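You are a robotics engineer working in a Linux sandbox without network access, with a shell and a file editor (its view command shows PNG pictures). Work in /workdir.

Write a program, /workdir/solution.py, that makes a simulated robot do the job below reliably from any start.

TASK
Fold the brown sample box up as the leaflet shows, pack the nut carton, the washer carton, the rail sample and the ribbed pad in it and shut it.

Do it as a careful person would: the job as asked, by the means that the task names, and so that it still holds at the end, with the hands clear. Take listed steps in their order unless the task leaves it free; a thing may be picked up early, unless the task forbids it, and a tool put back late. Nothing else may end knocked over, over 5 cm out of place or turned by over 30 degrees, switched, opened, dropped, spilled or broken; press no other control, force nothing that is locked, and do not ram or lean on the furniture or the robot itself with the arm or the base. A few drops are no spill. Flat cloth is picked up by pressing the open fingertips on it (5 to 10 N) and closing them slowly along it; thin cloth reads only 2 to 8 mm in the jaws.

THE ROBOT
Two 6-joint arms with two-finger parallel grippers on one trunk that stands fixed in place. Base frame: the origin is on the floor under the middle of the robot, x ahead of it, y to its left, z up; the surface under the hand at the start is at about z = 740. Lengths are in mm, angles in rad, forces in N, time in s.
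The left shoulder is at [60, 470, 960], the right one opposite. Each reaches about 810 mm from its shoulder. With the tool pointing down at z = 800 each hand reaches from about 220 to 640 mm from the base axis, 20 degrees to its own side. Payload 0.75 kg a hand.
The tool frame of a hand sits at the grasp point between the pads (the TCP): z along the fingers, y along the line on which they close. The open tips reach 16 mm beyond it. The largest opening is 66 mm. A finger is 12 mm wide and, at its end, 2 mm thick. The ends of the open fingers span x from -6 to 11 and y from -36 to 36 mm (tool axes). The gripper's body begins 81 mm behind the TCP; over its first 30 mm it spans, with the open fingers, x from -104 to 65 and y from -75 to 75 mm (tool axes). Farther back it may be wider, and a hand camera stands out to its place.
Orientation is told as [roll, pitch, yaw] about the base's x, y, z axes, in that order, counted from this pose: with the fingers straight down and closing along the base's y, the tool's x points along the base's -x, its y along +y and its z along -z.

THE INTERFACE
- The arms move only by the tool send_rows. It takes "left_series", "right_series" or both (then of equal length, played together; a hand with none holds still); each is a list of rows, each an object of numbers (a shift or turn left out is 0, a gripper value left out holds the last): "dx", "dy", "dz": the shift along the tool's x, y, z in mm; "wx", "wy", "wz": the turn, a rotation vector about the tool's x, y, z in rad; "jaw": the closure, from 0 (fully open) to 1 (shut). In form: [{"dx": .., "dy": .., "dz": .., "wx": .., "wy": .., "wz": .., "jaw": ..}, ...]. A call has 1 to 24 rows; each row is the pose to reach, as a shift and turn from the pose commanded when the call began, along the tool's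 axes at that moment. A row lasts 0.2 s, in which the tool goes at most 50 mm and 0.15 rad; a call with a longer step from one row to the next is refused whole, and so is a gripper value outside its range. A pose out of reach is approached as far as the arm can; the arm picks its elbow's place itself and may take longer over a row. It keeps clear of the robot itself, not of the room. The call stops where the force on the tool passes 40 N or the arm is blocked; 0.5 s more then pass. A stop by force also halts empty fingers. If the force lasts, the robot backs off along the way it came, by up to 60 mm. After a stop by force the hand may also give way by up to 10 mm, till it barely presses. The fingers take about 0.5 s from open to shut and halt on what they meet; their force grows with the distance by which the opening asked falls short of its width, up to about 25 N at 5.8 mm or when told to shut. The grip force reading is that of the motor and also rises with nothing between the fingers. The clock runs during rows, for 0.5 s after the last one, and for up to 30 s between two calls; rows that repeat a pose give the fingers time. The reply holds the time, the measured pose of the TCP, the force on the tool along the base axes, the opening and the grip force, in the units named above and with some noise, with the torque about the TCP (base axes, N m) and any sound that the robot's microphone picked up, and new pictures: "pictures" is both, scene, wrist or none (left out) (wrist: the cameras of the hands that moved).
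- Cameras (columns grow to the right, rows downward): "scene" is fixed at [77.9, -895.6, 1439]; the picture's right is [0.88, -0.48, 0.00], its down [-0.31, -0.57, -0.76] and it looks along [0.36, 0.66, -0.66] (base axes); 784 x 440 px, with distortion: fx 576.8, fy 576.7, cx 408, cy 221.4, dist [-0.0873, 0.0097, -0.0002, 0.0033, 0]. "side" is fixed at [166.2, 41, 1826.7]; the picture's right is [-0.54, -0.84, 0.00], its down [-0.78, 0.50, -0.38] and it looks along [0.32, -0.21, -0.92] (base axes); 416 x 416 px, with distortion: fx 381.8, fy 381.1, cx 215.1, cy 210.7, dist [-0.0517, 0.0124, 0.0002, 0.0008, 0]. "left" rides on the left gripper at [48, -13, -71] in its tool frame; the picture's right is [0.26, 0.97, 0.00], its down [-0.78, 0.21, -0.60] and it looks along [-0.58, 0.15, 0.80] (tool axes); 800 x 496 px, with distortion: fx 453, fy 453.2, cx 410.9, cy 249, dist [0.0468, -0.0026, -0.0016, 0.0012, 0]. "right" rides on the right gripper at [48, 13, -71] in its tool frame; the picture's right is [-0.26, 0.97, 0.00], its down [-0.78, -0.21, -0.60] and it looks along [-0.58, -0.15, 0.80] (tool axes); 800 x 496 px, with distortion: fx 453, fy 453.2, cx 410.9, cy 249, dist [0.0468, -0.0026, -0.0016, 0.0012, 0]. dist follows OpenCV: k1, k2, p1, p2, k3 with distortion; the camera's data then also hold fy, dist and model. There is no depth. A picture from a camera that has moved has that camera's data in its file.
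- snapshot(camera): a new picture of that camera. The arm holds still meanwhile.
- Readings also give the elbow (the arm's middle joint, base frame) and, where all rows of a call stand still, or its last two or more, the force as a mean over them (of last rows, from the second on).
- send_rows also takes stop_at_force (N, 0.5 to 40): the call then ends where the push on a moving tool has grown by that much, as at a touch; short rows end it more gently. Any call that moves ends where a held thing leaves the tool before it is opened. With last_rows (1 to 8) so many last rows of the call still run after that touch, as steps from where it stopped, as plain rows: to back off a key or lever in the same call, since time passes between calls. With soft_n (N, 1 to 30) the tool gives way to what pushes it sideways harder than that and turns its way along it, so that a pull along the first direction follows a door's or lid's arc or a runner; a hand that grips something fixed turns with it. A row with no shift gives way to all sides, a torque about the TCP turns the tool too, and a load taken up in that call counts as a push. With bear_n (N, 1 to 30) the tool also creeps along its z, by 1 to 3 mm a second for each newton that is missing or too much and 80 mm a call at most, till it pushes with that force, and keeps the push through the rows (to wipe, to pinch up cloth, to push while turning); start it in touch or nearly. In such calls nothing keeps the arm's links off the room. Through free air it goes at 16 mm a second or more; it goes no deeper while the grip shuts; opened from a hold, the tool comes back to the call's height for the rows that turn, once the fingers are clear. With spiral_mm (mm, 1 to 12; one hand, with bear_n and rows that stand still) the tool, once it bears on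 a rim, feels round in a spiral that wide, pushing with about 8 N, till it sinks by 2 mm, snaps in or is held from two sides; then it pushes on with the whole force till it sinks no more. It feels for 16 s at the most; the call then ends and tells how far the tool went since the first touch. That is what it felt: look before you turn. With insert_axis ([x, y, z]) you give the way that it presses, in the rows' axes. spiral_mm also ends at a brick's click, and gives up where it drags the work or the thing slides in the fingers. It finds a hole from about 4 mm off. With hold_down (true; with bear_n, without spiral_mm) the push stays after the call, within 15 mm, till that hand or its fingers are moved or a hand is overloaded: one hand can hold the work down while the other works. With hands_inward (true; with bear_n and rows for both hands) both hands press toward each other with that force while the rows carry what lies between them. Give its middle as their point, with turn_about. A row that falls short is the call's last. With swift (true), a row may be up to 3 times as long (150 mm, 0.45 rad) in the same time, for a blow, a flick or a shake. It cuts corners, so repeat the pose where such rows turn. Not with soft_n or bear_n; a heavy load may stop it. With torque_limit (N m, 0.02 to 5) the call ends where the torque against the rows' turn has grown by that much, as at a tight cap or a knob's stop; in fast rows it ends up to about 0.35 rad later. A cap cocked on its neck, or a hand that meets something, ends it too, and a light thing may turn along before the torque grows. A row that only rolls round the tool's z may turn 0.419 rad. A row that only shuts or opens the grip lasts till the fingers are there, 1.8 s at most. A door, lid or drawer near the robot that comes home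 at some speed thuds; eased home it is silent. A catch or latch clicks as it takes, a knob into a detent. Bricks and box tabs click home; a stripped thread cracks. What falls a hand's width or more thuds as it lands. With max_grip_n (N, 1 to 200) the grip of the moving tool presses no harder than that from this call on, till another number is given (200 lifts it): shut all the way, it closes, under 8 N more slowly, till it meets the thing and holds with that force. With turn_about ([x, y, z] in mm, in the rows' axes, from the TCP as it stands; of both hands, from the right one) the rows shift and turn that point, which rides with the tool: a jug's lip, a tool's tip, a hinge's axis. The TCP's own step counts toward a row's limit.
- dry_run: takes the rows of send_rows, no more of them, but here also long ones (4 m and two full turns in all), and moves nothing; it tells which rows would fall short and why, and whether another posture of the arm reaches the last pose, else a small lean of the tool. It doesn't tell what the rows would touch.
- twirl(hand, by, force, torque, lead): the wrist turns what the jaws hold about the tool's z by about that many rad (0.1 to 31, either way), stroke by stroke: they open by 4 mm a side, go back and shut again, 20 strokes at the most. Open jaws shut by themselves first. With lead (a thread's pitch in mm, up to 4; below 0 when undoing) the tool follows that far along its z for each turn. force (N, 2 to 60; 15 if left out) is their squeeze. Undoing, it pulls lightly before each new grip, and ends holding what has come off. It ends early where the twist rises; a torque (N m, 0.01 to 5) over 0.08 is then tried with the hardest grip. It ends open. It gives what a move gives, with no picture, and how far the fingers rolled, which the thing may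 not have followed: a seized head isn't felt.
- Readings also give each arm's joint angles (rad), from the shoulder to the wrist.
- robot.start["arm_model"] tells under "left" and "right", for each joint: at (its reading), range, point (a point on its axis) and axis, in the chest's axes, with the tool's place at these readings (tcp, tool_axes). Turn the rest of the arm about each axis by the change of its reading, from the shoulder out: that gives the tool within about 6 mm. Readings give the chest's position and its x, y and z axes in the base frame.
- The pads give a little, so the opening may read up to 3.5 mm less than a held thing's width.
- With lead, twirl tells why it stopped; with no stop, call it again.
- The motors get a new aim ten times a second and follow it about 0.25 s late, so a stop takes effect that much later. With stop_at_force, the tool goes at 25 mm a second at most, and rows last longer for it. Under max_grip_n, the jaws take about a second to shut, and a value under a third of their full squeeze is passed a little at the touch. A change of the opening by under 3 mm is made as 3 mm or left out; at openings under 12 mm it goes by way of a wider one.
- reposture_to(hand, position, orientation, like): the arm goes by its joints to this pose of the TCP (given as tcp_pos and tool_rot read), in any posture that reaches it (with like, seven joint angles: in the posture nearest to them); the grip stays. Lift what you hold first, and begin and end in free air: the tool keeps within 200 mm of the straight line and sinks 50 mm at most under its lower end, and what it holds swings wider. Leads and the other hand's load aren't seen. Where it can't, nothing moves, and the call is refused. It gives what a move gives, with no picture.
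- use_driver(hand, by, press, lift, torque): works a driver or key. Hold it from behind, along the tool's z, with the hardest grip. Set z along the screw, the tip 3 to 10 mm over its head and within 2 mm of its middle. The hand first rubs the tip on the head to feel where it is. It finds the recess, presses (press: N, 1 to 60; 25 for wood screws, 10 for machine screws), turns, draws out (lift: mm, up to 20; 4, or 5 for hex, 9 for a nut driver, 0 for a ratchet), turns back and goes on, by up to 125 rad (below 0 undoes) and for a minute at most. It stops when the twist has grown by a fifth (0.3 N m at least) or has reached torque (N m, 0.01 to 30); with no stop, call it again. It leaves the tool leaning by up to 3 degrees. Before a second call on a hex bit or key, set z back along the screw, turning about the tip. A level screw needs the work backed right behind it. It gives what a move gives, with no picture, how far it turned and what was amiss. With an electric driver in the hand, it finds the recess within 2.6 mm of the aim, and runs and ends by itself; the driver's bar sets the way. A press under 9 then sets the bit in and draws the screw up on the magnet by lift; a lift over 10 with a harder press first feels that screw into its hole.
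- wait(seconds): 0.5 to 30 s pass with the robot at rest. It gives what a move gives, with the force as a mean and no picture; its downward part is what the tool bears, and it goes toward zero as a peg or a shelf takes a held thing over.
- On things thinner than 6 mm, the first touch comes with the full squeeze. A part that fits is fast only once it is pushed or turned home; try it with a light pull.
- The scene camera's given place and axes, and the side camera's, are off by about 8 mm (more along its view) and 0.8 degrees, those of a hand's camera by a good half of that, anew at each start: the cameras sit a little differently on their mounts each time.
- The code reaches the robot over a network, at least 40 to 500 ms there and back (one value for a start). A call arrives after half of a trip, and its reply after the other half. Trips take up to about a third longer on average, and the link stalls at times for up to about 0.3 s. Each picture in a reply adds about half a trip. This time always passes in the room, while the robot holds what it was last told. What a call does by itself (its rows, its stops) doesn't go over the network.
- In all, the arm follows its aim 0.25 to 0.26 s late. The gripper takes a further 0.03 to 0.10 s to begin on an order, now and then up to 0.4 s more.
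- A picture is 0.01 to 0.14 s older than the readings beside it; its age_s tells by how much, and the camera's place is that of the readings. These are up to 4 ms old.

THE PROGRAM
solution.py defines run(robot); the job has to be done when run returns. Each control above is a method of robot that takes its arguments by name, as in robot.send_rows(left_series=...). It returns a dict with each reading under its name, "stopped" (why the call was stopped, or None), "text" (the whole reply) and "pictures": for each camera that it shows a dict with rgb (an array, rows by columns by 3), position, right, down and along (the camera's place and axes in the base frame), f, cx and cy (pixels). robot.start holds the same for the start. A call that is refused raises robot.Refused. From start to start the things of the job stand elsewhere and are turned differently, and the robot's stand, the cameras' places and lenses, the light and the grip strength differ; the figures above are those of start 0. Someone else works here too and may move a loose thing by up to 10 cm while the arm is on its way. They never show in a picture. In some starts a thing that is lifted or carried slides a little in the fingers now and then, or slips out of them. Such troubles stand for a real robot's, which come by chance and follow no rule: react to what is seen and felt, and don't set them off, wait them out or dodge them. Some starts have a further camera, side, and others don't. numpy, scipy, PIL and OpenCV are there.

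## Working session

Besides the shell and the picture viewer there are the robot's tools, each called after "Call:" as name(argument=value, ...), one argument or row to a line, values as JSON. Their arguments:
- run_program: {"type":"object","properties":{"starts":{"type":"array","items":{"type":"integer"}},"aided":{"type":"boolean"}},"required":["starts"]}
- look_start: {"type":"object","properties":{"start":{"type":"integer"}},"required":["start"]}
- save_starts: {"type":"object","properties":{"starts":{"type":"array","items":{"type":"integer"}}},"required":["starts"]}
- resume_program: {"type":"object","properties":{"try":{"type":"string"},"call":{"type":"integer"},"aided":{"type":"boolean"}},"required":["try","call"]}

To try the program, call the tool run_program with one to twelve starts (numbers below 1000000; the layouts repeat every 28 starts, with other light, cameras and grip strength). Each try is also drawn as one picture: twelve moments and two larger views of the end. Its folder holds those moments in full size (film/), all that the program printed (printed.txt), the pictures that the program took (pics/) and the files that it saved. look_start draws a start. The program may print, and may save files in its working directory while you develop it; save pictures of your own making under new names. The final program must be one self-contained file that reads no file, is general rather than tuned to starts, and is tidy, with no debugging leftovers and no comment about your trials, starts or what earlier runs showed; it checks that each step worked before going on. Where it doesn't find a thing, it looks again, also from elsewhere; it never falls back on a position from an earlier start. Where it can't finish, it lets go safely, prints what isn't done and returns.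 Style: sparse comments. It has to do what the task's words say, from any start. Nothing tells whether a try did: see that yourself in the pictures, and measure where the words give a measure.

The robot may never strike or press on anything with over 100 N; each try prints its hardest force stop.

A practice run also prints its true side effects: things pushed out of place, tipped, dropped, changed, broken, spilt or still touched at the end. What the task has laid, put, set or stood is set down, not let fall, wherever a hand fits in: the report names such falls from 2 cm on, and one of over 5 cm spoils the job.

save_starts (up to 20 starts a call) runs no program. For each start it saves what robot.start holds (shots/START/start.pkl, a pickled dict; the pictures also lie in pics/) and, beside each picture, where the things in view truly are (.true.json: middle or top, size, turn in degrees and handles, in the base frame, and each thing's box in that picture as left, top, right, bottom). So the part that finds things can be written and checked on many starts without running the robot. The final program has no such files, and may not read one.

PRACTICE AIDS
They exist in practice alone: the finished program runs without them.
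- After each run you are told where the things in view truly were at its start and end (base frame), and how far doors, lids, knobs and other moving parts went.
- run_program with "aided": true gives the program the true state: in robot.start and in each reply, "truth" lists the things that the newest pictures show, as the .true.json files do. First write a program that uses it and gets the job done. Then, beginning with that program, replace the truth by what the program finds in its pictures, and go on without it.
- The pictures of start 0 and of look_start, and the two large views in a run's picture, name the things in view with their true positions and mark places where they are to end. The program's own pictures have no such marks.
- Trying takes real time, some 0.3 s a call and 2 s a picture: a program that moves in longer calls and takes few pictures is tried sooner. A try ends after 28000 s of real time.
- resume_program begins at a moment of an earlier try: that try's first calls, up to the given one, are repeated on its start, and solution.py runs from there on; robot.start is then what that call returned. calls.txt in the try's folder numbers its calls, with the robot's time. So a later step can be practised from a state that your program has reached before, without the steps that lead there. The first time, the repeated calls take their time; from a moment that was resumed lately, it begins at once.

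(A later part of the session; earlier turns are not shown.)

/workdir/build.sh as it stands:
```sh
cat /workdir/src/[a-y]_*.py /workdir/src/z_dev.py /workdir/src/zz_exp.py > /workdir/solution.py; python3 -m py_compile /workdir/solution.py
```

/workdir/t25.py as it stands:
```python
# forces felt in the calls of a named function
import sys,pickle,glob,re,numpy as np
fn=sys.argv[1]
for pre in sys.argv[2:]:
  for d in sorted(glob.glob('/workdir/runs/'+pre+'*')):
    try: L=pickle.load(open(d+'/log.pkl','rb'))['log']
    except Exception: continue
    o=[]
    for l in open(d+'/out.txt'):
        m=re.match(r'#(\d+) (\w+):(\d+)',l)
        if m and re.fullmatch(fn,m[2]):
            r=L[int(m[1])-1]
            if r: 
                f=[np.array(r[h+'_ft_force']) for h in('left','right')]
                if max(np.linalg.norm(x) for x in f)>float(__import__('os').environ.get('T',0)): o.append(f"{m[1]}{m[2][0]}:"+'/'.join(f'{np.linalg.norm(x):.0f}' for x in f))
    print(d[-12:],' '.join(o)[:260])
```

```bash
cd /workdir && sh build.sh && cat src/z_dev.py src/zz_exp.py lk.sh cs.sh ev.sh
```

```text
# ================================================================ DEV
import pickle, sys, traceback, time
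np.set_printoptions(precision=1, suppress=True, linewidth=200)
LOG = open('out.txt', 'w')
def say(*a): print(*a, file=LOG, flush=True)
NAMES = {'left side': ('side', -1), 'right side': ('side', 1), 'left front ear': ('front ear', -1), 'right front ear': ('front ear', 1),
         'left back ear': ('back ear', -1), 'right back ear': ('back ear', 1), 'left lid wing': ('wing', -1), 'right lid wing': ('wing', 1), 'lid flap': 'flap'}
def caller():
    out = []
    for f in traceback.extract_stack():
        if f.name not in ('move', 'send', 'call', 'caller', 'view', 'run', 'wait', '<module>', '<listcomp>', 'spy_view', 'wrapper') and f.filename == caller.__code__.co_filename: out.append(f'{f.name}:{f.lineno}')
    return out[-1] if out else '-'
class Spy:
    def __init__(s, robot): s.robot = robot; s.start = robot.start; s.log = []; s.ang = {}; s.things = {}; s.job = None; s.views = []; s.t = 0; s.note(robot.start)
    def note(s, r):
        t = r.get('truth'); o = []
        for x in (t['things'] if isinstance(t, dict) else t or []):
            n = x['name'][17:]; old = s.things.get(x['name']); s.things[x['name']] = x
            if 'now' in x:
                if abs(x['now'] - s.ang.get(n, 0)) > 1.5: o.append(f"{n}={x['now']:.0f}"); s.ang[n] = x['now']
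            elif x['name'] in ('brown sample box', 'nut carton', 'washer carton', 'rail sample', 'ribbed pad', 'leaflet'):
                k = f"{x['name'].split()[-1 if x['name'][0] == 'b' else 0]} {[int(c) for c in x['centre']]} {x.get('yaw', 0):.0f}/{x.get('tilt')}"
                if k != s.ang.get(x['name']): o.append(k); s.ang[x['name']] = k
        if o: say('      truth', ', '.join(o))
    def __getattr__(s, name):
        if name == 'Refused': return s.robot.Refused
        def call(**k):
            r = getattr(s.robot, name)(**k); s.t = r.get('time_s', s.t)
            d = {a: b for a, b in r.items() if a != 'pictures'}; d['call'] = name; d['pictures'] = {c: {a: b for a, b in p.items() if a != 'rgb'} for c, p in r.get('pictures', {}).items()}
            if s.job: d['sent'] = {h.name: h.sent for h in s.job.arms.hands}; d['slack'] = {h.name: h.slack for h in s.job.arms.hands}
            s.log.append(d)
            for l in r['text'].split('\n'):
                if l and not re.match(r'(stop|time_s|left_|right_|chest |taken|\w+ joints allow)', l): say('   !', l[:200])
            if r.get('stopped'): say('   STOP', r['stopped'][:100])
            s.note(r); return r
        return call
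def spy_on(robot):
    spy = Spy(robot); move, view = Arms.move, Arms.view
    def wrapper(arms, frame, paths, **k):
        try: move(arms, frame, paths, **k)
        finally:
            o = []
            for h in paths:
                p, R = h.tip(); o.append(f"{h.name[0]} {frame.local(h.aim[0] + h.aim[1][:, 1] * h.finger * h.width / 2).round()} lag {(p - h.aim[0]) @ frame.axes} w{h.opening}")
                if spy.log: spy.log[-1].setdefault('qerr', {})[h.name] = (h.joints(p, R) - h.joints(*h.aim), h.joints(*h.aim), h.slack, h.force, h.lag(h.links(h.joints(*h.aim))[0][3]))
            say(f'#{len(spy.log)} {caller()} t={spy.t}', ' | '.join(o))
    def spy_view(arms, hand):
        v = view(arms, hand); j = spy.job; v.n = len(spy.log)
        spy.views.append(dict(n=v.n, hand=hand.name, opening=hand.opening, offsets=hand.offsets, mount_error=hand.mount_error, green=hand.green, box=j.box and (*j.box.pose, j.box.flip), angles=dict(j.angles), things=dict(spy.things), by=caller()))
        return v
    Arms.move, Arms.view = wrapper, spy_view
    return spy
def report(job):
    say('CAL box', job.box.pose[:2], np.degrees(job.box.pose[2]).round(1), job.box.flip, 'sightings', len(job.calibration.sightings), 'mounts', len(job.calibration.mounts))
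    for h in job.arms.hands: say('   ', h.name, h.offsets.round(3).tolist(), h.mount_error[:3], np.degrees(h.mount_error[3:]))
def dump_state(job):
    A = job.arms; hs = {h.name: {k: v for k, v in vars(h).items() if k != 'mate'} for h in A.hands}
    fr = lambda f: (*f.pose, f.flip)
    return dict(hands=hs, box=fr(job.box), angles=dict(job.angles), unsure=list(job.unsure), free=np.packbits(job.free), clicks=A.clicks,
                places={i.name: (fr(s.frame), s.size) for i, s in job.places.items()}, packed=[i.name for i in job.packed], t=0)
def load_state(robot, spy, S):
    job = Job.__new__(Job); A = Arms.__new__(Arms); A.robot = spy; A.clicks = S['clicks']; hs = []
    for n in ('left', 'right'): h = Hand.__new__(Hand); vars(h).update({'drift': np.zeros(6), 'felt': np.zeros(3), **S['hands'][n]}); hs.append(h)
    A.left, A.right = A.hands = tuple(hs); A.left.mate, A.right.mate = A.right, A.left
    init = Arms.__new__; keep = Arms.__init__
    Arms.__new__ = staticmethod(lambda c, r: A); Arms.__init__ = lambda s, r: None
    job.__init__(spy); Arms.__init__ = keep
    by = {i.name: i for i in ITEMS}
    job.box = Frame(*S['box']); job.angles = S['angles']; job.unsure = S['unsure']; job.free = np.unpackbits(S['free'])[:MAP_X.size].reshape(MAP_X.shape) > 0
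    job.places = {by[n]: Sighting(Frame(*f), size, 1) for n, (f, size) in S['places'].items()}; job.packed = [by[n] for n in S['packed']]
    job.fore, job.aft = (A.right, A.left)[::job.box.flip]
    return job
STATE = None
import builtins
def print(*a, **k):
    if 'file' in k: return builtins.print(*a, **k)
    builtins.print(*a); say('PRINT', *a)
    if sys.exc_info()[0]: say('   at', ' '.join(f'{f.name}:{f.lineno}' for f in traceback.extract_tb(sys.exc_info()[2])))
def run(robot):
    spy = spy_on(robot); spy.states = {}
    if STATE:
        import base64, zlib
        S = pickle.loads(zlib.decompress(base64.b64decode(STATE))); job = spy.job = load_state(robot, spy, S); spy.log = [{}] * S['n']
    else: job = spy.job = Job(spy)
    try: experiment(job, spy)
    except Exception: say(traceback.format_exc())
    finally: pickle.dump(dict(log=spy.log, views=spy.views, states=spy.states, final={h.name: (h.offsets, h.mount_error) for h in job.arms.hands}), open('log.pkl', 'wb'))
def watch(job, spy):
    look = job.look
    def wrapper(hand, way):
        unknown = job.unsure; view = look(hand, way); T = {NAMES.get(k[17:], k[17:]): v.get('now') for k, v in spy.things.items()}; fl = lambda n: (n[0], n[1] * job.box.flip) if isinstance(n, tuple) else n
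        say('LOOK', len(spy.log), job.box.pose[:2], np.degrees(job.box.pose[2]).round(1), ' '.join(f"{''.join(map(str, n))}={a:.0f}/{T.get(fl(n)) or 0:.0f}{'?' * (n in unknown)}" for n, a in job.angles.items() if n in unknown or abs(a - (T.get(fl(n)) or a)) > 5.5))
        spy.states[len(spy.log)] = dump_state(job)
        return view
    job.look = wrapper
    note = job.note_item
    def noted(item, views, *a):
        ok = note(item, views, *a); t = spy.things.get(item.name, {}); s = job.places.get(item)
        if len(views) == 1 or not ok: say('SEE', len(spy.log), item.name, ok and f"{s.frame.pose[:2]} {np.degrees(s.frame.pose[2]):.0f} {s.size} {s.score:.2f}", t.get('centre'), t.get('yaw'))
        return ok
    job.note_item = noted
def steps(job, spy, first=0, last=99):
    for k, (name, step) in list(enumerate(job.steps()))[first:last]:
        say('STEP', k, name, len(spy.log))
        if job.box: spy.states[len(spy.log)] = dump_state(job)
        if not job.attempt(name, step): print('Not done', name); return
        if k == 0: report(job); say({i.name: s.frame.pose[:2].round() for i, s in job.places.items()})
    print('done', spy.t)
def experiment(job, spy):
    watch(job, spy); steps(job, spy)
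# lk.sh run: one line per step with the looks
for d in $(ls -d /workdir/runs/$1*); do echo "== $(basename $d)"; grep "^STEP\|^LOOK\|^PRINT\|STOP\|^   !\|^SEE.*False\| grip:\|drag:" $d/out.txt | sed 's/^LOOK \([0-9]*\) \[[^]]*\] [-0-9.]* */L\1:/; s/^STEP \([0-9]*\) .*/\nS\1/; s/^#[0-9]* grip:.*/g/; s/^#[0-9]* drag:.*/d/; s/front ear/fe/g; s/back ear/be/g; s/front wall/fw/g; s/back wall/bw/g; s/wall top/top/g; s/inner wall/in/g; s/^   ! //; s/ (the readings.*//; s/sound: //' | cut -c1-90 | tr '\n' ' ' | sed 's/ S\([0-9]\)/\nS\1/g; s/g g g g/G/g; s/d d d d d/D/g; s/  */ /g' | cut -c1-${2:-420}; echo; done
# cs.sh run from to: very compact log
sh sh.sh $1 ${2:-1} ${3:-300} 125 | grep -v "^#.*\(rise\|look\|touch\|hold\|press\|bear_down\|lift:\|bend:\)" | sed 's/left/l/g; s/right/r/g; s/back ear/be/g; s/front ear/fe/g; s/back wall/bw/g; s/lid wing/w/g; s/, nut.*//; s/^   T /T /' | tr '\n' ';' | sed 's/;#/\n#/g; s/;LOOK/\nLOOK/g; s/;STEP/\nSTEP/g; s/;T /; /g' | cut -c1-200; echo
# ev.sh run: item events
d=$(ls -d /workdir/runs/$1* | tail -1); grep "^STEP\|^PRINT\|STOP\|^SEE\|truth.*\(nut\|washer\|rail\|ribbed\|box\) \[\|^Trace\|Error" $d/out.txt | sed 's/      truth/ T/; s/ (the readings.*//; s/\.0\b//g; s/ (\(62, 42, 19\|80, 20, 20\|45, 45, 18\))//; s/ carton\| sample\| pad//g' | cut -c1-${2:-110}
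```

Call:
run_program(
  starts=[230,231,232,233,234,235,244,245],
  aided=true,
)

```text
start 230: the program ran to its end; ended at 994 s after 409 calls; force stops 0; side effects: none; picture: runs/074_start230/film.png
truly, at the start (base frame, mm): brown sample box middle [395.0, 54.0, 741.0], turned -161.0 degrees; nut carton middle [394.0, 311.0, 749.0], turned -55.0 degrees; brown sample box inside top [396.0, 52.0, 743.0], turned -161.0 degrees; washer carton middle [544.0, 268.0, 749.0], turned -78.0 degrees; rail sample middle [280.0, -317.0, 750.0], turned -109.0 degrees; ribbed pad middle [676.0, -353.0, 749.0], turned -127.0 degrees; brown sample box right lid wing middle [355.0, -171.0, 741.0], turned to 0.0 degrees (shut 90.0, open 0.0); brown sample box wall top middle [354.0, 175.0, 741.0], turned to -0.0 degrees (shut 90.0, open 0.0); brown sample box inner wall middle [345.0, 200.0, 741.0], turned to 0.0 degrees (shut 90.0, open 0.0); brown sample box front wall middle [362.0, 149.0, 741.0], turned to -0.0 degrees (shut 90.0, open 0.0); brown sample box left front ear middle [476.0, 190.0, 741.0], turned to -0.0 degrees (shut 90.0, open 0.0); brown sample box lid middle [458.0, -132.0, 741.0], turned to 0.0 degrees (shut 90.0, open 0.0); brown sample box lid flap middle [488.0, -218.0, 741.0], turned to 0.0 degrees (shut 90.0, open 0.0); brown sample box right back ear middle [313.0, -80.0, 741.0], turned to 0.0 degrees (shut 90.0, open 0.0); brown sample box back wall middle [428.0, -42.0, 741.0], turned to -0.0 degrees (shut 90.0, open 0.0); brown sample box left side middle [509.0, 93.0, 741.0], turned to 0.0 degrees (shut 90.0, open 0.0)
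truly, at the end (base frame, mm): brown sample box middle [404.0, 51.0, 741.0], turned -169.0 degrees; nut carton middle [447.0, 70.0, 752.0], turned -79.0 degrees; brown sample box inside top [405.0, 50.0, 743.0], turned -169.0 degrees; washer carton middle [354.0, 69.0, 752.0], turned -80.0 degrees; rail sample middle [404.0, 64.0, 753.0], turned -81.0 degrees; ribbed pad middle [373.0, 2.0, 752.0], turned -79.0 degrees; brown sample box wall top middle [390.0, 123.0, 790.0], turned to 81.9 degrees (shut 90.0, open 0.0); brown sample box front wall middle [389.0, 127.0, 766.0], turned to 89.5 degrees (shut 90.0, open 0.0); brown sample box inner wall middle [390.0, 120.0, 767.0], turned to 98.0 degrees (shut 90.0, open 0.0); brown sample box lid flap middle [391.0, 116.0, 765.0], turned to 84.1 degrees (shut 90.0, open 0.0); brown sample box right front ear middle [324.0, 110.0, 766.0], turned to 89.6 degrees (shut 90.0, open 0.0); brown sample box left front ear middle [456.0, 137.0, 766.0], turned to 89.6 degrees (shut 90.0, open 0.0); brown sample box back wall middle [419.0, -25.0, 766.0], turned to 87.5 degrees (shut 90.0, open 0.0); brown sample box lid middle [406.0, 44.0, 787.0], turned to 94.6 degrees (shut 90.0, open 0.0); brown sample box right back ear middle [350.0, -34.0, 766.0], turned to 89.4 degrees (shut 90.0, open 0.0); brown sample box left back ear middle [487.0, -7.0, 766.0], turned to 89.5 degrees (shut 90.0, open 0.0)
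truly, parts that move: brown sample box right lid wing turns from 90 (shut) to 0 (open) degrees: 0 at the start, 0 to 161.8 on the way, 95.6 at the end; brown sample box wall top turns from 90 (shut) to 0 (open) degrees: -0 at the start, -0.1 to 98.4 on the way, 81.9 at the end; brown sample box inner wall turns from 90 (shut) to 0 (open) degrees: 0 at the start, 0 to 109.6 on the way, 98 at the end; brown sample box front wall turns from 90 (shut) to 0 (open) degrees: -0 at the start, -0 to 90.8 on the way, 89.5 at the end; brown sample box left front ear turns from 90 (shut) to 0 (open) degrees: -0 at the start, -18.3 to 141.5 on the way, 89.6 at the end; brown sample box lid turns from 90 (shut) to 0 (open) degrees: 0 at the start, -0.1 to 94.6 on the way, 94.6 at the end; brown sample box lid flap turns from 90 (shut) to 0 (open) degrees: 0 at the start, 0 to 114.3 on the way, 84.1 at the end; brown sample box right back ear turns from 90 (shut) to 0 (open) degrees: 0 at the start, -27.9 to 151.5 on the way, 89.4 at the end
pack the nut carton: stopped in row 4 (left hand): the held thing left the tool; the commanded pose is now the measured one
done 993.5

start 231: the program ran to its end; ended at 896 s after 405 calls; force stops 0; side effects: none; picture: runs/074_start231/film.png
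truly, at the start (base frame, mm): brown sample box middle [346.0, -161.0, 741.0], turned 0.0 degrees; nut carton middle [545.0, 228.0, 749.0], turned -160.0 degrees; brown sample box inside top [346.0, -159.0, 743.0], turned 0.0 degrees; washer carton middle [404.0, 347.0, 749.0], turned -89.0 degrees; rail sample middle [376.0, -385.0, 750.0], turned -83.0 degrees; ribbed pad middle [545.0, -321.0, 749.0], turned -179.0 degrees; brown sample box front wall middle [346.0, -262.0, 741.0], turned to -0.0 degrees (shut 90.0, open 0.0); brown sample box wall top middle [346.0, -289.0, 741.0], turned to -0.0 degrees (shut 90.0, open 0.0); brown sample box inner wall middle [346.0, -316.0, 741.0], turned to 0.0 degrees (shut 90.0, open 0.0); brown sample box lid middle [347.0, 35.0, 741.0], turned to 0.0 degrees (shut 90.0, open 0.0); brown sample box lid flap middle [347.0, 126.0, 741.0], turned to 0.0 degrees (shut 90.0, open 0.0); brown sample box right front ear middle [466.0, -264.0, 741.0], turned to -0.0 degrees (shut 90.0, open 0.0); brown sample box left front ear middle [225.0, -263.0, 741.0], turned to -0.0 degrees (shut 90.0, open 0.0); brown sample box left lid wing middle [237.0, 39.0, 741.0], turned to 0.0 degrees (shut 90.0, open 0.0); brown sample box right lid wing middle [457.0, 38.0, 741.0], turned to 0.0 degrees (shut 90.0, open 0.0); brown sample box right side middle [467.0, -161.0, 741.0], turned to 0.0 degrees (shut 90.0, open 0.0)
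truly, at the end (base frame, mm): brown sample box middle [407.0, -61.0, 741.0], turned -8.0 degrees; nut carton middle [453.0, -51.0, 752.0], turned 84.0 degrees; washer carton middle [368.0, -24.0, 752.0], turned -98.0 degrees; rail sample middle [411.0, -41.0, 753.0], turned 82.0 degrees; ribbed pad middle [358.0, -89.0, 752.0], turned -98.0 degrees; brown sample box wall top middle [396.0, -133.0, 790.0], turned to 80.5 degrees (shut 90.0, open 0.0); brown sample box front wall middle [396.0, -137.0, 766.0], turned to 89.5 degrees (shut 90.0, open 0.0); brown sample box inner wall middle [397.0, -130.0, 767.0], turned to 98.5 degrees (shut 90.0, open 0.0); brown sample box lid flap middle [398.0, -125.0, 765.0], turned to 86.2 degrees (shut 90.0, open 0.0); brown sample box left front ear middle [330.0, -124.0, 766.0], turned to 89.6 degrees (shut 90.0, open 0.0); brown sample box right front ear middle [463.0, -143.0, 766.0], turned to 89.6 degrees (shut 90.0, open 0.0); brown sample box back wall middle [418.0, 16.0, 766.0], turned to 88.3 degrees (shut 90.0, open 0.0); brown sample box lid middle [408.0, -54.0, 787.0], turned to 93.7 degrees (shut 90.0, open 0.0); brown sample box left back ear middle [348.0, 22.0, 766.0], turned to 89.5 degrees (shut 90.0, open 0.0); brown sample box left lid wing middle [318.0, -44.0, 769.0], turned to 95.4 degrees (shut 90.0, open 0.0); brown sample box left side middle [311.0, -47.0, 766.0], turned to 89.5 degrees (shut 90.0, open 0.0)
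truly, parts that move: brown sample box front wall turns from 90 (shut) to 0 (open) degrees: -0 at the start, -0 to 90.9 on the way, 89.5 at the end; brown sample box wall top turns from 90 (shut) to 0 (open) degrees: -0 at the start, -0.2 to 98.3 on the way, 80.5 at the end; brown sample box inner wall turns from 90 (shut) to 0 (open) degrees: 0 at the start, 0 to 110.1 on the way, 98.5 at the end; brown sample box lid turns from 90 (shut) to 0 (open) degrees: 0 at the start, -0.1 to 93.7 on the way, 93.7 at the end; brown sample box lid flap turns from 90 (shut) to 0 (open) degrees: 0 at the start, 0 to 116.2 on the way, 86.2 at the end; brown sample box right front ear turns from 90 (shut) to 0 (open) degrees: -0 at the start, -20 to 142.5 on the way, 89.6 at the end; brown sample box left front ear turns from 90 (shut) to 0 (open) degrees: -0 at the start, -27.4 to 152.7 on the way, 89.6 at the end; brown sample box left lid wing turns from 90 (shut) to 0 (open) degrees: 0 at the start, 0 to 160.9 on the way, 95.4 at the end
done 895.4

start 232: the program ran to its end; ended at 854 s after 380 calls; force stops 0; side effects: none; picture: runs/074_start232/film.png
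truly, at the start (base frame, mm): brown sample box middle [396.0, 34.0, 741.0], turned 13.0 degrees; nut carton middle [561.0, 354.0, 749.0], turned -140.0 degrees; brown sample box inside top [396.0, 36.0, 743.0], turned 13.0 degrees; washer carton middle [450.0, 396.0, 749.0], turned -82.0 degrees; rail sample middle [393.0, -331.0, 750.0], turned -5.0 degrees; ribbed pad middle [591.0, -336.0, 749.0], turned -175.0 degrees; brown sample box back wall middle [374.0, 132.0, 741.0], turned to -0.0 degrees (shut 90.0, open 0.0); brown sample box lid middle [352.0, 225.0, 741.0], turned to 0.0 degrees (shut 90.0, open 0.0); brown sample box right lid wing middle [459.0, 253.0, 741.0], turned to 0.0 degrees (shut 90.0, open 0.0); brown sample box right back ear middle [491.0, 159.0, 741.0], turned to 0.0 degrees (shut 90.0, open 0.0); brown sample box lid flap middle [332.0, 314.0, 741.0], turned to 0.0 degrees (shut 90.0, open 0.0); brown sample box left lid wing middle [244.0, 203.0, 741.0], turned to 0.0 degrees (shut 90.0, open 0.0); brown sample box right side middle [514.0, 61.0, 741.0], turned to 0.0 degrees (shut 90.0, open 0.0); brown sample box left back ear middle [256.0, 105.0, 741.0], turned to 0.0 degrees (shut 90.0, open 0.0); brown sample box left front ear middle [302.0, -93.0, 741.0], turned to -0.0 degrees (shut 90.0, open 0.0); brown sample box left side middle [279.0, 7.0, 741.0], turned to 0.0 degrees (shut 90.0, open 0.0)
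truly, at the end (base frame, mm): brown sample box middle [404.0, -54.0, 741.0], turned -11.0 degrees; nut carton middle [453.0, -50.0, 752.0], turned 82.0 degrees; brown sample box inside top [405.0, -52.0, 743.0], turned -11.0 degrees; washer carton middle [366.0, -14.0, 752.0], turned -101.0 degrees; rail sample middle [408.0, -32.0, 753.0], turned 80.0 degrees; ribbed pad middle [354.0, -80.0, 752.0], turned -101.0 degrees; brown sample box wall top middle [391.0, -126.0, 790.0], turned to 80.4 degrees (shut 90.0, open 0.0); brown sample box front wall middle [390.0, -129.0, 766.0], turned to 89.5 degrees (shut 90.0, open 0.0); brown sample box inner wall middle [392.0, -122.0, 767.0], turned to 98.6 degrees (shut 90.0, open 0.0); brown sample box lid flap middle [392.0, -118.0, 765.0], turned to 85.3 degrees (shut 90.0, open 0.0); brown sample box left front ear middle [325.0, -114.0, 766.0], turned to 89.6 degrees (shut 90.0, open 0.0); brown sample box right front ear middle [457.0, -138.0, 766.0], turned to 89.6 degrees (shut 90.0, open 0.0); brown sample box back wall middle [418.0, 22.0, 766.0], turned to 87.5 degrees (shut 90.0, open 0.0); brown sample box lid middle [406.0, -47.0, 787.0], turned to 94.4 degrees (shut 90.0, open 0.0); brown sample box left back ear middle [349.0, 31.0, 766.0], turned to 89.8 degrees (shut 90.0, open 0.0); brown sample box left lid wing middle [316.0, -33.0, 769.0], turned to 93.5 degrees (shut 90.0, open 0.0)
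truly, parts that move: brown sample box back wall turns from 90 (shut) to 0 (open) degrees: -0 at the start, -0.1 to 90.5 on the way, 87.5 at the end; brown sample box lid turns from 90 (shut) to 0 (open) degrees: 0 at the start, -0.1 to 94.4 on the way, 94.4 at the end; brown sample box right lid wing turns from 90 (shut) to 0 (open) degrees: 0 at the start, 0 to 157.1 on the way, 92.6 at the end; brown sample box right back ear turns from 90 (shut) to 0 (open) degrees: 0 at the start, -20.8 to 153.1 on the way, 89.8 at the end; brown sample box lid flap turns from 90 (shut) to 0 (open) degrees: 0 at the start, 0 to 111.4 on the way, 85.3 at the end; brown sample box left lid wing turns from 90 (shut) to 0 (open) degrees: 0 at the start, 0 to 158.2 on the way, 93.5 at the end; brown sample box right side turns from 90 (shut) to 0 (open) degrees: 0 at the start, 0 to 143.6 on the way, 89.5 at the end; brown sample box left back ear turns from 90 (shut) to 0 (open) degrees: 0 at the start, -19.6 to 150.6 on the way, 89.8 at the end
done 853.7

start 233: the program ran to its end; ended at 941 s after 413 calls; force stops 0; side effects: none; picture: runs/074_start233/film.png
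truly, at the start (base frame, mm): brown sample box middle [368.0, -15.0, 741.0], turned 30.0 degrees; nut carton middle [570.0, 212.0, 749.0], turned 96.0 degrees; brown sample box inside top [368.0, -13.0, 743.0], turned 30.0 degrees; washer carton middle [452.0, 323.0, 749.0], turned 62.0 degrees; rail sample middle [403.0, -355.0, 750.0], turned -52.0 degrees; ribbed pad middle [601.0, -262.0, 749.0], turned -177.0 degrees; brown sample box left front ear middle [315.0, -163.0, 741.0], turned to -0.0 degrees (shut 90.0, open 0.0); brown sample box inner wall middle [445.0, -149.0, 741.0], turned to -0.0 degrees (shut 90.0, open 0.0); brown sample box wall top middle [432.0, -126.0, 741.0], turned to -0.0 degrees (shut 90.0, open 0.0); brown sample box front wall middle [418.0, -102.0, 741.0], turned to -0.0 degrees (shut 90.0, open 0.0); brown sample box left side middle [264.0, -74.0, 741.0], turned to 0.0 degrees (shut 90.0, open 0.0); brown sample box lid middle [271.0, 156.0, 741.0], turned to -0.0 degrees (shut 90.0, open 0.0); brown sample box back wall middle [318.0, 73.0, 741.0], turned to -0.0 degrees (shut 90.0, open 0.0); brown sample box right lid wing middle [365.0, 213.0, 741.0], turned to 0.0 degrees (shut 90.0, open 0.0); brown sample box right front ear middle [524.0, -44.0, 741.0], turned to -0.0 degrees (shut 90.0, open 0.0); brown sample box right back ear middle [423.0, 132.0, 741.0], turned to 0.0 degrees (shut 90.0, open 0.0)
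truly, at the end (base frame, mm): brown sample box middle [404.0, -46.0, 741.0], turned -7.0 degrees; nut carton middle [450.0, -39.0, 752.0], turned 85.0 degrees; brown sample box inside top [405.0, -45.0, 743.0], turned -7.0 degrees; washer carton middle [362.0, -12.0, 752.0], turned 82.0 degrees; rail sample middle [405.0, -31.0, 753.0], turned 82.0 degrees; ribbed pad middle [354.0, -76.0, 752.0], turned -97.0 degrees; brown sample box wall top middle [395.0, -119.0, 790.0], turned to 80.7 degrees (shut 90.0, open 0.0); brown sample box front wall middle [395.0, -123.0, 766.0], turned to 89.5 degrees (shut 90.0, open 0.0); brown sample box inner wall middle [396.0, -115.0, 767.0], turned to 98.4 degrees (shut 90.0, open 0.0); brown sample box lid flap middle [396.0, -111.0, 765.0], turned to 85.5 degrees (shut 90.0, open 0.0); brown sample box left front ear middle [328.0, -111.0, 766.0], turned to 89.6 degrees (shut 90.0, open 0.0); brown sample box right front ear middle [462.0, -128.0, 766.0], turned to 89.6 degrees (shut 90.0, open 0.0); brown sample box back wall middle [414.0, 31.0, 766.0], turned to 87.7 degrees (shut 90.0, open 0.0); brown sample box lid middle [405.0, -39.0, 787.0], turned to 94.3 degrees (shut 90.0, open 0.0); brown sample box left back ear middle [345.0, 35.0, 766.0], turned to 90.0 degrees (shut 90.0, open 0.0); brown sample box left lid wing middle [314.0, -30.0, 769.0], turned to 91.8 degrees (shut 90.0, open 0.0)
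truly, parts that move: brown sample box left front ear turns from 90 (shut) to 0 (open) degrees: -0 at the start, -26.5 to 151.8 on the way, 89.6 at the end; brown sample box inner wall turns from 90 (shut) to 0 (open) degrees: -0 at the start, -0 to 109.6 on the way, 98.4 at the end; brown sample box wall top turns from 90 (shut) to 0 (open) degrees: -0 at the start, -0.1 to 98.6 on the way, 80.7 at the end; brown sample box front wall turns from 90 (shut) to 0 (open) degrees: -0 at the start, -0 to 90.8 on the way, 89.5 at the end; brown sample box left side turns from 90 (shut) to 0 (open) degrees: 0 at the start, 0 to 145.6 on the way, 89.7 at the end; brown sample box lid turns from 90 (shut) to 0 (open) degrees: -0 at the start, -0.4 to 94.3 on the way, 94.3 at the end; brown sample box back wall turns from 90 (shut) to 0 (open) degrees: -0 at the start, -0.3 to 90.5 on the way, 87.7 at the end; brown sample box right lid wing turns from 90 (shut) to 0 (open) degrees: 0 at the start, 0 to 157.4 on the way, 93 at the end
done 940.6

start 234: the program ran to its end; ended at 1039 s after 414 calls; force stops 0; side effects: none; picture: runs/074_start234/film.png
truly, at the start (base frame, mm): brown sample box middle [419.0, -127.0, 741.0], turned 2.0 degrees; nut carton middle [635.0, 244.0, 749.0], turned 130.0 degrees; brown sample box inside top [419.0, -125.0, 743.0], turned 2.0 degrees; washer carton middle [436.0, 243.0, 749.0], turned 3.0 degrees; rail sample middle [662.0, -347.0, 750.0], turned 153.0 degrees; ribbed pad middle [541.0, -361.0, 749.0], turned -63.0 degrees; brown sample box left lid wing middle [301.0, 68.0, 741.0], turned to 0.0 degrees (shut 90.0, open 0.0); brown sample box lid middle [412.0, 69.0, 741.0], turned to 0.0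 degrees (shut 90.0, open 0.0); brown sample box left back ear middle [295.0, -31.0, 741.0], turned to 0.0 degrees (shut 90.0, open 0.0); brown sample box back wall middle [415.0, -26.0, 741.0], turned to -0.0 degrees (shut 90.0, open 0.0); brown sample box lid flap middle [408.0, 160.0, 741.0], turned to 0.0 degrees (shut 90.0, open 0.0); brown sample box inner wall middle [425.0, -282.0, 741.0], turned to 0.0 degrees (shut 90.0, open 0.0); brown sample box wall top middle [424.0, -255.0, 741.0], turned to -0.0 degrees (shut 90.0, open 0.0); brown sample box front wall middle [423.0, -227.0, 741.0], turned to -0.0 degrees (shut 90.0, open 0.0); brown sample box right lid wing middle [522.0, 77.0, 741.0], turned to 0.0 degrees (shut 90.0, open 0.0); brown sample box left side middle [299.0, -131.0, 741.0], turned to 0.0 degrees (shut 90.0, open 0.0)
truly, at the end (base frame, mm): brown sample box middle [412.0, -55.0, 741.0], turned -6.0 degrees; nut carton middle [459.0, -41.0, 752.0], turned 86.0 degrees; brown sample box inside top [412.0, -53.0, 743.0], turned -6.0 degrees; washer carton middle [370.0, -20.0, 752.0], turned -96.0 degrees; rail sample middle [412.0, -36.0, 753.0], turned -96.0 degrees; ribbed pad middle [365.0, -87.0, 752.0], turned -7.0 degrees; brown sample box wall top middle [404.0, -128.0, 790.0], turned to 79.9 degrees (shut 90.0, open 0.0); brown sample box front wall middle [404.0, -131.0, 766.0], turned to 89.5 degrees (shut 90.0, open 0.0); brown sample box inner wall middle [404.0, -124.0, 767.0], turned to 99.2 degrees (shut 90.0, open 0.0); brown sample box lid flap middle [405.0, -120.0, 765.0], turned to 85.3 degrees (shut 90.0, open 0.0); brown sample box left front ear middle [337.0, -120.0, 766.0], turned to 89.6 degrees (shut 90.0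, open 0.0); brown sample box right front ear middle [471.0, -135.0, 766.0], turned to 89.6 degrees (shut 90.0, open 0.0); brown sample box back wall middle [421.0, 22.0, 766.0], turned to 87.5 degrees (shut 90.0, open 0.0); brown sample box lid middle [413.0, -48.0, 787.0], turned to 94.4 degrees (shut 90.0, open 0.0); brown sample box left back ear middle [351.0, 26.0, 766.0], turned to 89.4 degrees (shut 90.0, open 0.0); brown sample box right back ear middle [490.0, 10.0, 766.0], turned to 89.7 degrees (shut 90.0, open 0.0)
truly, parts that move: brown sample box left lid wing turns from 90 (shut) to 0 (open) degrees: 0 at the start, 0 to 160.3 on the way, 95.1 at the end; brown sample box lid turns from 90 (shut) to 0 (open) degrees: 0 at the start, -0.2 to 94.4 on the way, 94.4 at the end; brown sample box left back ear turns from 90 (shut) to 0 (open) degrees: 0 at the start, -27.9 to 151.2 on the way, 89.4 at the end; brown sample box back wall turns from 90 (shut) to 0 (open) degrees: -0 at the start, -0.1 to 90.5 on the way, 87.5 at the end; brown sample box lid flap turns from 90 (shut) to 0 (open) degrees: 0 at the start, 0 to 114.9 on the way, 85.3 at the end; brown sample box inner wall turns from 90 (shut) to 0 (open) degrees: 0 at the start, 0 to 109.7 on the way, 99.2 at the end; brown sample box wall top turns from 90 (shut) to 0 (open) degrees: -0 at the start, -0.1 to 98.3 on the way, 79.9 at the end; brown sample box front wall turns from 90 (shut) to 0 (open) degrees: -0 at the start, -0 to 90.8 on the way, 89.5 at the end
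done 1038.7

start 235: the program ran to its end; ended at 1092 s after 508 calls; force stops 0; side effects: none; picture: runs/074_start235/film.png
truly, at the start (base frame, mm): brown sample box middle [428.0, -189.0, 741.0], turned -17.0 degrees; nut carton middle [355.0, 132.0, 749.0], turned -8.0 degrees; brown sample box inside top [429.0, -187.0, 743.0], turned -17.0 degrees; washer carton middle [482.0, 213.0, 749.0], turned -132.0 degrees; rail sample middle [307.0, -397.0, 750.0], turned -124.0 degrees; ribbed pad middle [760.0, -336.0, 749.0], turned -153.0 degrees; brown sample box left back ear middle [342.0, -58.0, 741.0], turned to 0.0 degrees (shut 90.0, open 0.0); brown sample box left lid wing middle [381.0, 34.0, 741.0], turned to 0.0 degrees (shut 90.0, open 0.0); brown sample box left side middle [313.0, -154.0, 741.0], turned to 0.0 degrees (shut 90.0, open 0.0); brown sample box back wall middle [458.0, -92.0, 741.0], turned to -0.0 degrees (shut 90.0, open 0.0); brown sample box lid middle [485.0, -1.0, 741.0], turned to 0.0 degrees (shut 90.0, open 0.0); brown sample box front wall middle [399.0, -285.0, 741.0], turned to -0.0 degrees (shut 90.0, open 0.0); brown sample box wall top middle [391.0, -311.0, 741.0], turned to -0.0 degrees (shut 90.0, open 0.0); brown sample box lid flap middle [512.0, 86.0, 741.0], turned to 0.0 degrees (shut 90.0, open 0.0); brown sample box inner wall middle [383.0, -337.0, 741.0], turned to 0.0 degrees (shut 90.0, open 0.0); brown sample box left front ear middle [283.0, -252.0, 741.0], turned to -0.0 degrees (shut 90.0, open 0.0)
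truly, at the end (base frame, mm): brown sample box middle [406.0, -44.0, 741.0], turned -9.0 degrees; brown sample box inside top [406.0, -42.0, 743.0], turned -9.0 degrees; washer carton middle [364.0, -5.0, 752.0], turned -100.0 degrees; rail sample middle [408.0, -24.0, 753.0], turned -99.0 degrees; ribbed pad middle [355.0, -72.0, 752.0], turned -99.0 degrees; brown sample box wall top middle [394.0, -117.0, 790.0], turned to 81.9 degrees (shut 90.0, open 0.0); brown sample box front wall middle [394.0, -120.0, 766.0], turned to 89.5 degrees (shut 90.0, open 0.0); brown sample box inner wall middle [395.0, -113.0, 767.0], turned to 97.2 degrees (shut 90.0, open 0.0); brown sample box left front ear middle [328.0, -106.0, 766.0], turned to 89.6 degrees (shut 90.0, open 0.0); brown sample box lid flap middle [396.0, -108.0, 763.0], turned to 84.7 degrees (shut 90.0, open 0.0); brown sample box right front ear middle [461.0, -127.0, 766.0], turned to 89.6 degrees (shut 90.0, open 0.0); brown sample box back wall middle [418.0, 33.0, 766.0], turned to 87.6 degrees (shut 90.0, open 0.0); brown sample box lid middle [407.0, -37.0, 786.0], turned to 95.0 degrees (shut 90.0, open 0.0); brown sample box left back ear middle [348.0, 39.0, 766.0], turned to 89.4 degrees (shut 90.0, open 0.0); brown sample box right back ear middle [486.0, 18.0, 766.0], turned to 89.5 degrees (shut 90.0, open 0.0); brown sample box left lid wing middle [318.0, -25.0, 768.0], turned to 96.1 degrees (shut 90.0, open 0.0)
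truly, parts that move: brown sample box left back ear turns from 90 (shut) to 0 (open) degrees: 0 at the start, -30.8 to 151.5 on the way, 89.4 at the end; brown sample box left lid wing turns from 90 (shut) to 0 (open) degrees: 0 at the start, 0 to 162 on the way, 96.1 at the end; brown sample box left side turns from 90 (shut) to 0 (open) degrees: 0 at the start, 0 to 147.3 on the way, 89.9 at the end; brown sample box back wall turns from 90 (shut) to 0 (open) degrees: -0 at the start, -0.1 to 90.5 on the way, 87.6 at the end; brown sample box lid turns from 90 (shut) to 0 (open) degrees: 0 at the start, -0.4 to 95 on the way, 95 at the end; brown sample box front wall turns from 90 (shut) to 0 (open) degrees: -0 at the start, -0 to 91.2 on the way, 89.5 at the end; brown sample box wall top turns from 90 (shut) to 0 (open) degrees: -0 at the start, -0.1 to 99.3 on the way, 81.9 at the end; brown sample box lid flap turns from 90 (shut) to 0 (open) degrees: 0 at the start, 0 to 113.9 on the way, 84.7 at the end
slide the flat box within reach: stopped in row 4 (left hand): the held thing left the tool; the commanded pose is now the measured one
slide the flat box within reach: stopped in row 9 (right hand): the held thing left the tool; the commanded pose is now the measured one
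pack the washer carton: stopped in row 6 (left hand): the held thing left the tool; the commanded pose is now the measured one
done 1091.7

start 244: the program ran to its end; ended at 1158 s after 488 calls; force stops 0; side effects: none; picture: runs/074_start244/film.png
truly, at the start (base frame, mm): brown sample box middle [396.0, -31.0, 741.0], turned 9.0 degrees; nut carton middle [701.0, 294.0, 749.0], turned -84.0 degrees; brown sample box inside top [395.0, -29.0, 743.0], turned 9.0 degrees; washer carton middle [557.0, 275.0, 749.0], turned -82.0 degrees; rail sample middle [384.0, -423.0, 750.0], turned -176.0 degrees; ribbed pad middle [555.0, -273.0, 749.0], turned 51.0 degrees; brown sample box inner wall middle [419.0, -184.0, 741.0], turned to 0.0 degrees (shut 90.0, open 0.0); brown sample box wall top middle [415.0, -157.0, 741.0], turned to -0.0 degrees (shut 90.0, open 0.0); brown sample box front wall middle [411.0, -130.0, 741.0], turned to -0.0 degrees (shut 90.0, open 0.0); brown sample box left front ear middle [292.0, -150.0, 741.0], turned to -0.0 degrees (shut 90.0, open 0.0); brown sample box left side middle [276.0, -49.0, 741.0], turned to 0.0 degrees (shut 90.0, open 0.0); brown sample box right front ear middle [530.0, -114.0, 741.0], turned to -0.0 degrees (shut 90.0, open 0.0); trestle foot middle [450.0, 750.0, 767.0], turned -90.0 degrees; locking pin middle [368.0, 515.0, 755.0], turned -90.0 degrees; brown sample box right side middle [515.0, -12.0, 741.0], turned to 0.0 degrees (shut 90.0, open 0.0); post cap middle [470.0, 525.0, 750.0], turned -90.0 degrees
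truly, at the end (base frame, mm): brown sample box middle [395.0, -52.0, 741.0], turned -10.0 degrees; nut carton middle [447.0, -46.0, 752.0], turned -96.0 degrees; brown sample box inside top [395.0, -50.0, 743.0], turned -10.0 degrees; washer carton middle [355.0, -17.0, 752.0], turned -99.0 degrees; rail sample middle [399.0, -33.0, 753.0], turned -99.0 degrees; ribbed pad middle [345.0, -80.0, 752.0], turned 80.0 degrees; brown sample box wall top middle [382.0, -124.0, 790.0], turned to 81.5 degrees (shut 90.0, open 0.0); brown sample box front wall middle [382.0, -127.0, 766.0], turned to 89.5 degrees (shut 90.0, open 0.0); brown sample box inner wall middle [383.0, -120.0, 767.0], turned to 97.6 degrees (shut 90.0, open 0.0); brown sample box lid flap middle [384.0, -116.0, 766.0], turned to 86.7 degrees (shut 90.0, open 0.0); brown sample box left front ear middle [316.0, -113.0, 766.0], turned to 89.6 degrees (shut 90.0, open 0.0); brown sample box right front ear middle [449.0, -136.0, 766.0], turned to 89.6 degrees (shut 90.0, open 0.0); brown sample box back wall middle [408.0, 24.0, 766.0], turned to 88.2 degrees (shut 90.0, open 0.0); brown sample box lid middle [396.0, -45.0, 788.0], turned to 93.1 degrees (shut 90.0, open 0.0); brown sample box right back ear middle [476.0, 7.0, 766.0], turned to 92.2 degrees (shut 90.0, open 0.0); brown sample box left back ear middle [338.0, 30.0, 766.0], turned to 95.4 degrees (shut 90.0, open 0.0)
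truly, parts that move: brown sample box inner wall turns from 90 (shut) to 0 (open) degrees: 0 at the start, 0 to 105 on the way, 97.6 at the end; brown sample box wall top turns from 90 (shut) to 0 (open) degrees: -0 at the start, -0.1 to 99 on the way, 81.5 at the end; brown sample box front wall turns from 90 (shut) to 0 (open) degrees: -0 at the start, -0 to 92.5 on the way, 89.5 at the end; brown sample box left front ear turns from 90 (shut) to 0 (open) degrees: -0 at the start, -23.2 to 148.8 on the way, 89.6 at the end; brown sample box left side turns from 90 (shut) to 0 (open) degrees: 0 at the start, 0 to 144.4 on the way, 88.9 at the end; brown sample box right front ear turns from 90 (shut) to 0 (open) degrees: -0 at the start, -16 to 141.4 on the way, 89.6 at the end; brown sample box right side turns from 90 (shut) to 0 (open) degrees: 0 at the start, 0 to 141.9 on the way, 89.4 at the end; brown sample box lid turns from 90 (shut) to 0 (open) degrees: 0 at the start, -0.5 to 93.1 on the way, 93.1 at the end
done 1157.5

start 245: the program ran to its end; ended at 995 s after 424 calls; force stops 0; side effects: none; picture: runs/074_start245/film.png
truly, at the start (base frame, mm): brown sample box middle [354.0, -187.0, 741.0], turned 38.0 degrees; nut carton middle [587.0, 223.0, 749.0], turned -123.0 degrees; brown sample box inside top [353.0, -186.0, 743.0], turned 38.0 degrees; washer carton middle [471.0, 313.0, 749.0], turned -172.0 degrees; rail sample middle [333.0, -471.0, 750.0], turned -50.0 degrees; ribbed pad middle [516.0, -478.0, 749.0], turned 118.0 degrees; brown sample box right lid wing middle [320.0, 38.0, 741.0], turned to 0.0 degrees (shut 90.0, open 0.0); brown sample box right back ear middle [388.0, -35.0, 741.0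], turned to 0.0 degrees (shut 90.0, open 0.0); brown sample box inner wall middle [448.0, -310.0, 741.0], turned to -0.0 degrees (shut 90.0, open 0.0); brown sample box left front ear middle [321.0, -342.0, 741.0], turned to -0.0 degrees (shut 90.0, open 0.0); brown sample box wall top middle [432.0, -289.0, 741.0], turned to -0.0 degrees (shut 90.0, open 0.0); brown sample box front wall middle [415.0, -267.0, 741.0], turned to -0.0 degrees (shut 90.0, open 0.0); brown sample box lid middle [234.0, -32.0, 741.0], turned to -0.0 degrees (shut 90.0, open 0.0); brown sample box back wall middle [292.0, -108.0, 741.0], turned to -0.0 degrees (shut 90.0, open 0.0); brown sample box lid flap middle [179.0, 40.0, 741.0], turned to 0.0 degrees (shut 90.0, open 0.0); brown sample box right side middle [449.0, -114.0, 741.0], turned to 0.0 degrees (shut 90.0, open 0.0)
truly, at the end (base frame, mm): brown sample box middle [420.0, -45.0, 741.0], turned -7.0 degrees; nut carton middle [468.0, -38.0, 752.0], turned -97.0 degrees; washer carton middle [377.0, -14.0, 752.0], turned 83.0 degrees; rail sample middle [425.0, -24.0, 753.0], turned 83.0 degrees; ribbed pad middle [371.0, -74.0, 752.0], turned 173.0 degrees; brown sample box wall top middle [410.0, -118.0, 790.0], turned to 80.6 degrees (shut 90.0, open 0.0); brown sample box front wall middle [410.0, -121.0, 766.0], turned to 89.5 degrees (shut 90.0, open 0.0); brown sample box inner wall middle [411.0, -114.0, 767.0], turned to 98.4 degrees (shut 90.0, open 0.0); brown sample box lid flap middle [411.0, -110.0, 765.0], turned to 86.9 degrees (shut 90.0, open 0.0); brown sample box left front ear middle [343.0, -109.0, 766.0], turned to 89.6 degrees (shut 90.0, open 0.0); brown sample box right front ear middle [477.0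, -126.0, 766.0], turned to 89.6 degrees (shut 90.0, open 0.0); pipe saddle middle [495.0, 395.0, 755.0], turned -90.0 degrees; brown sample box back wall middle [430.0, 32.0, 766.0], turned to 88.9 degrees (shut 90.0, open 0.0); post cap middle [420.0, 395.0, 750.0], turned -90.0 degrees; brown sample box lid middle [420.0, -39.0, 787.0], turned to 93.1 degrees (shut 90.0, open 0.0); brown sample box left back ear middle [360.0, 37.0, 766.0], turned to 90.0 degrees (shut 90.0, open 0.0)
truly, parts that move: brown sample box right lid wing turns from 90 (shut) to 0 (open) degrees: 0 at the start, 0 to 148.7 on the way, 87.8 at the end; brown sample box right back ear turns from 90 (shut) to 0 (open) degrees: 0 at the start, -15.8 to 152.3 on the way, 90.1 at the end; brown sample box inner wall turns from 90 (shut) to 0 (open) degrees: -0 at the start, -0.4 to 109.7 on the way, 98.4 at the end; brown sample box left front ear turns from 90 (shut) to 0 (open) degrees: -0 at the start, -30.3 to 152.3 on the way, 89.6 at the end; brown sample box wall top turns from 90 (shut) to 0 (open) degrees: -0 at the start, -0.3 to 98.8 on the way, 80.6 at the end; brown sample box front wall turns from 90 (shut) to 0 (open) degrees: -0 at the start, -0 to 90.9 on the way, 89.5 at the end; brown sample box lid turns from 90 (shut) to 0 (open) degrees: -0 at the start, -0.2 to 93.1 on the way, 93.1 at the end; brown sample box back wall turns from 90 (shut) to 0 (open) degrees: -0 at the start, -0.2 to 90.5 on the way, 88.9 at the end
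done 994.3
```

```bash
cd /workdir && sh lk.sh 074 330 | grep -v "^S0\|^S1 \|^S2\|^S3\|^S7\|^S8\|^S9\|^S10" ; T=27 python3 t25.py '.*' 074
```

```text
== 074_start230

S4 L164:fw=0/0? top=2/-0? L172:fw=0/0? top=17/14? L182:fw=49/50? top=59/57? STOP stopped in row 3 (left hand): the held thing left the tool; the commanded pose is heard: click, click L201:fw=90/90? 
S5 L209: L217:flap=27/24? L225: L234:bw=37/36? lid=0/16? 
S6 L243:floor=0/0? bw=0/31 L251:bw=0/31 wing1=34/31? L258:bw=0/31 wing1=91/89? L266:bw=0/31 wing-1=42/39? L273:bw=0/31 wing-1=98/96? L279:bw=0/31 flap=57/57? L287:floor=1/0? bw=35/39? lid=2/1? 
S11 L384: L409:bw=88/88? lid=94/95? PRINT done 993.5 

== 074_start231

S4 L179:fw=0/0? top=1/-0? L187:fw=0/0? top=15/11? L197:fw=48/49? top=61/57? heard: click, click L215:fw=89/90? 
S5 L223: L231:flap=19/19? L239: L248:bw=36/35? lid=0/16? 
S6 L257:floor=30/0? bw=0/31 L265:bw=0/31 wing1=37/35? L272:bw=0/31 wing1=96/93? L280:bw=0/31 wing-1=39/39? L287:bw=0/31 wing-1=97/96? L293:bw=0/31 flap=57/58? L301:floor=1/0? bw=39/38? lid=0/1? 
S11 L380: L405:bw=89/88? lid=90/94? PRINT done 895.4 

== 074_start232

S4 L150:fw=0/0? top=1/-0? L158:fw=0/0? top=20/15? L168:fw=51/52? top=59/57? STOP stopped in row 3 (right hand): the held thing left the tool; the commanded pose is heard: click, click L189:fw=89/90? 
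S5 L197: L205:flap=23/21? L213: L222:bw=35/35? lid=0/15? be1=84/90 
S6 L231:floor=30/0? bw=0/30 be1=84/90 L239:bw=0/30 be1=84/90 wing1=32/30? L246:bw=0/30 be1=84/90 wing1=94/93? L254:bw=0/30 be1=84/90 wing-1=36/36? L261:bw=0/30 be1=84/90 wing-1=96/94? L267:bw=0/30 flap=54/56? be1=84/90 L275:floor=2/0? bw=36/39? lid=2/0? be1=84/90 
S11 L355: L380:bw=88/88? lid=94/94? PRINT done 853.7 

== 074_start233

S4 L190:fw=0/0? top=1/-0? L198:fw=0/0? top=16/13? L208:fw=51/51? top=58/57? STOP stopped in row 3 (right hand): the held thing left the tool; the commanded pose is heard: click, click L223:fw=90/90? 
S5 L231: L239:flap=23/21? L247: L256:bw=34/35? lid=1/15? 
S6 L265:floor=30/0? bw=0/31 L273:bw=0/31 wing1=34/32? L280:bw=0/31 wing1=96/93? L288:bw=0/31 wing-1=35/37? L295:bw=0/31 wing-1=93/92? L301:bw=0/31 flap=57/58? L309:floor=1/0? bw=36/40? lid=0/-0? 
S11 L388: L413:bw=89/88? lid=96/94? PRINT done 940.6 

== 074_start234

S4 L186:fw=0/0? top=1/-0? L194:fw=0/0? top=16/13? L204:fw=50/51? top=60/57? STOP stopped in row 3 (right hand): the held thing left the tool; the commanded pose is heard: click, click L223:fw=90/90? 
S5 L231: L239:flap=19/18? L247: L256:bw=36/36? lid=0/15? 
S6 L265:floor=31/0? bw=0/31 L273:bw=0/31 wing1=35/31? L280:bw=0/31 wing1=94/95? L288:bw=0/31 wing-1=40/38? L295:bw=0/31 wing-1=97/95? L301:bw=0/31 flap=58/58? L309:floor=1/0? bw=38/38? lid=0/0? 
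S11 L389: L414:bw=87/88? lid=94/94? PRINT done 1038.7 

== 074_start235

S4 L257:fw=0/0? top=0/-0? L265:fw=0/0? top=13/12? L275:fw=53/52? top=60/58? heard: click, click L293:fw=90/90? 
S5 L301: L309:flap=21/20? L317: L326:bw=36/35? lid=0/15? 
S6 L335:floor=30/0? bw=0/31 L343:bw=0/31 wing1=31/28? L350:bw=0/31 wing1=96/98? L358:bw=0/29 wing-1=36/37? L365:bw=0/29 wing-1=98/96? L371:bw=0/29 flap=55/56? L379:floor=1/0? bw=37/39? lid=0/1? 
S11 L483: L508:bw=89/88? lid=92/95? PRINT done 1091.7 

== 074_start244

S4 L238:fw=0/0? top=0/-0? L246:fw=0/0? top=16/13? L256:fw=50/51? top=55/57? STOP stopped in row 3 (right hand): the held thing left the tool; the commanded pose is heard: click, click L275:fw=90/90? 
S5 d d d d L289: L297: L305:flap=9/7? L313:flap=38/35? L321: L330:bw=34/35? lid=2/15? 
S6 L339:floor=30/0? bw=0/31 L347:bw=0/31 wing1=40/36? L354:bw=0/31 wing1=93/91? L362:bw=0/31 wing-1=39/37? L369:bw=0/31 wing-1=95/93? L375:bw=0/31 flap=56/57? L383:floor=1/0? bw=39/39? lid=0/-0? 
S11 L463: L488:bw=87/88? lid=92/93? PRINT done 1157.5 

== 074_start245

S4 L190:fw=0/0? top=1/-0? L198:fw=0/0? top=1/-0? L206:fw=0/0? top=16/15? L216:fw=51/52? top=57/57? STOP stopped in row 3 (right hand): the held thing left the tool; the commanded pose is heard: click, click L231:fw=89/90? 
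S5 L239: L247:flap=21/19? L255: L264:bw=36/35? lid=0/16? 
S6 L273:floor=30/0? bw=0/31 L281:bw=0/31 wing1=35/32? L288:bw=0/31 wing1=90/88? L296:bw=0/31 wing-1=39/38? L303:bw=0/31 wing-1=94/92? L309:bw=0/31 flap=58/59? L317:floor=1/0? bw=37/39? lid=2/1? 
S11 L399: L424:bw=89/89? lid=92/93? PRINT done 994.3 

074_start230 103r:6/27 167l:28/26 261l:22/30
074_start231 100l:28/23 101l:28/18 115l:28/22 182l:26/27 226l:28/33 227l:14/30 260l:27/27 275l:28/26
074_start232 71l:24/31 234l:29/26 249l:29/24 260l:10/29
074_start233 111l:29/33 112l:29/20 234l:24/32 235l:11/30 268l:30/28
074_start234 107l:27/21 122l:25/28 175p:28/21 184b:28/5 185l:28/5 283l:27/34 284l:13/30 286r:7/27
074_start235 162l:22/32 177l:24/30 192t:24/30 271r:19/29 338l:28/21 353l:30/18
074_start244 123l:27/18 124l:27/20 241l:24/30 308l:18/27 357l:28/24
074_start245 111l:32/30 112l:29/21 132b:27/4 134b:25/30 202l:27/9 242l:26/28 243l:10/29 276l:32/24
```

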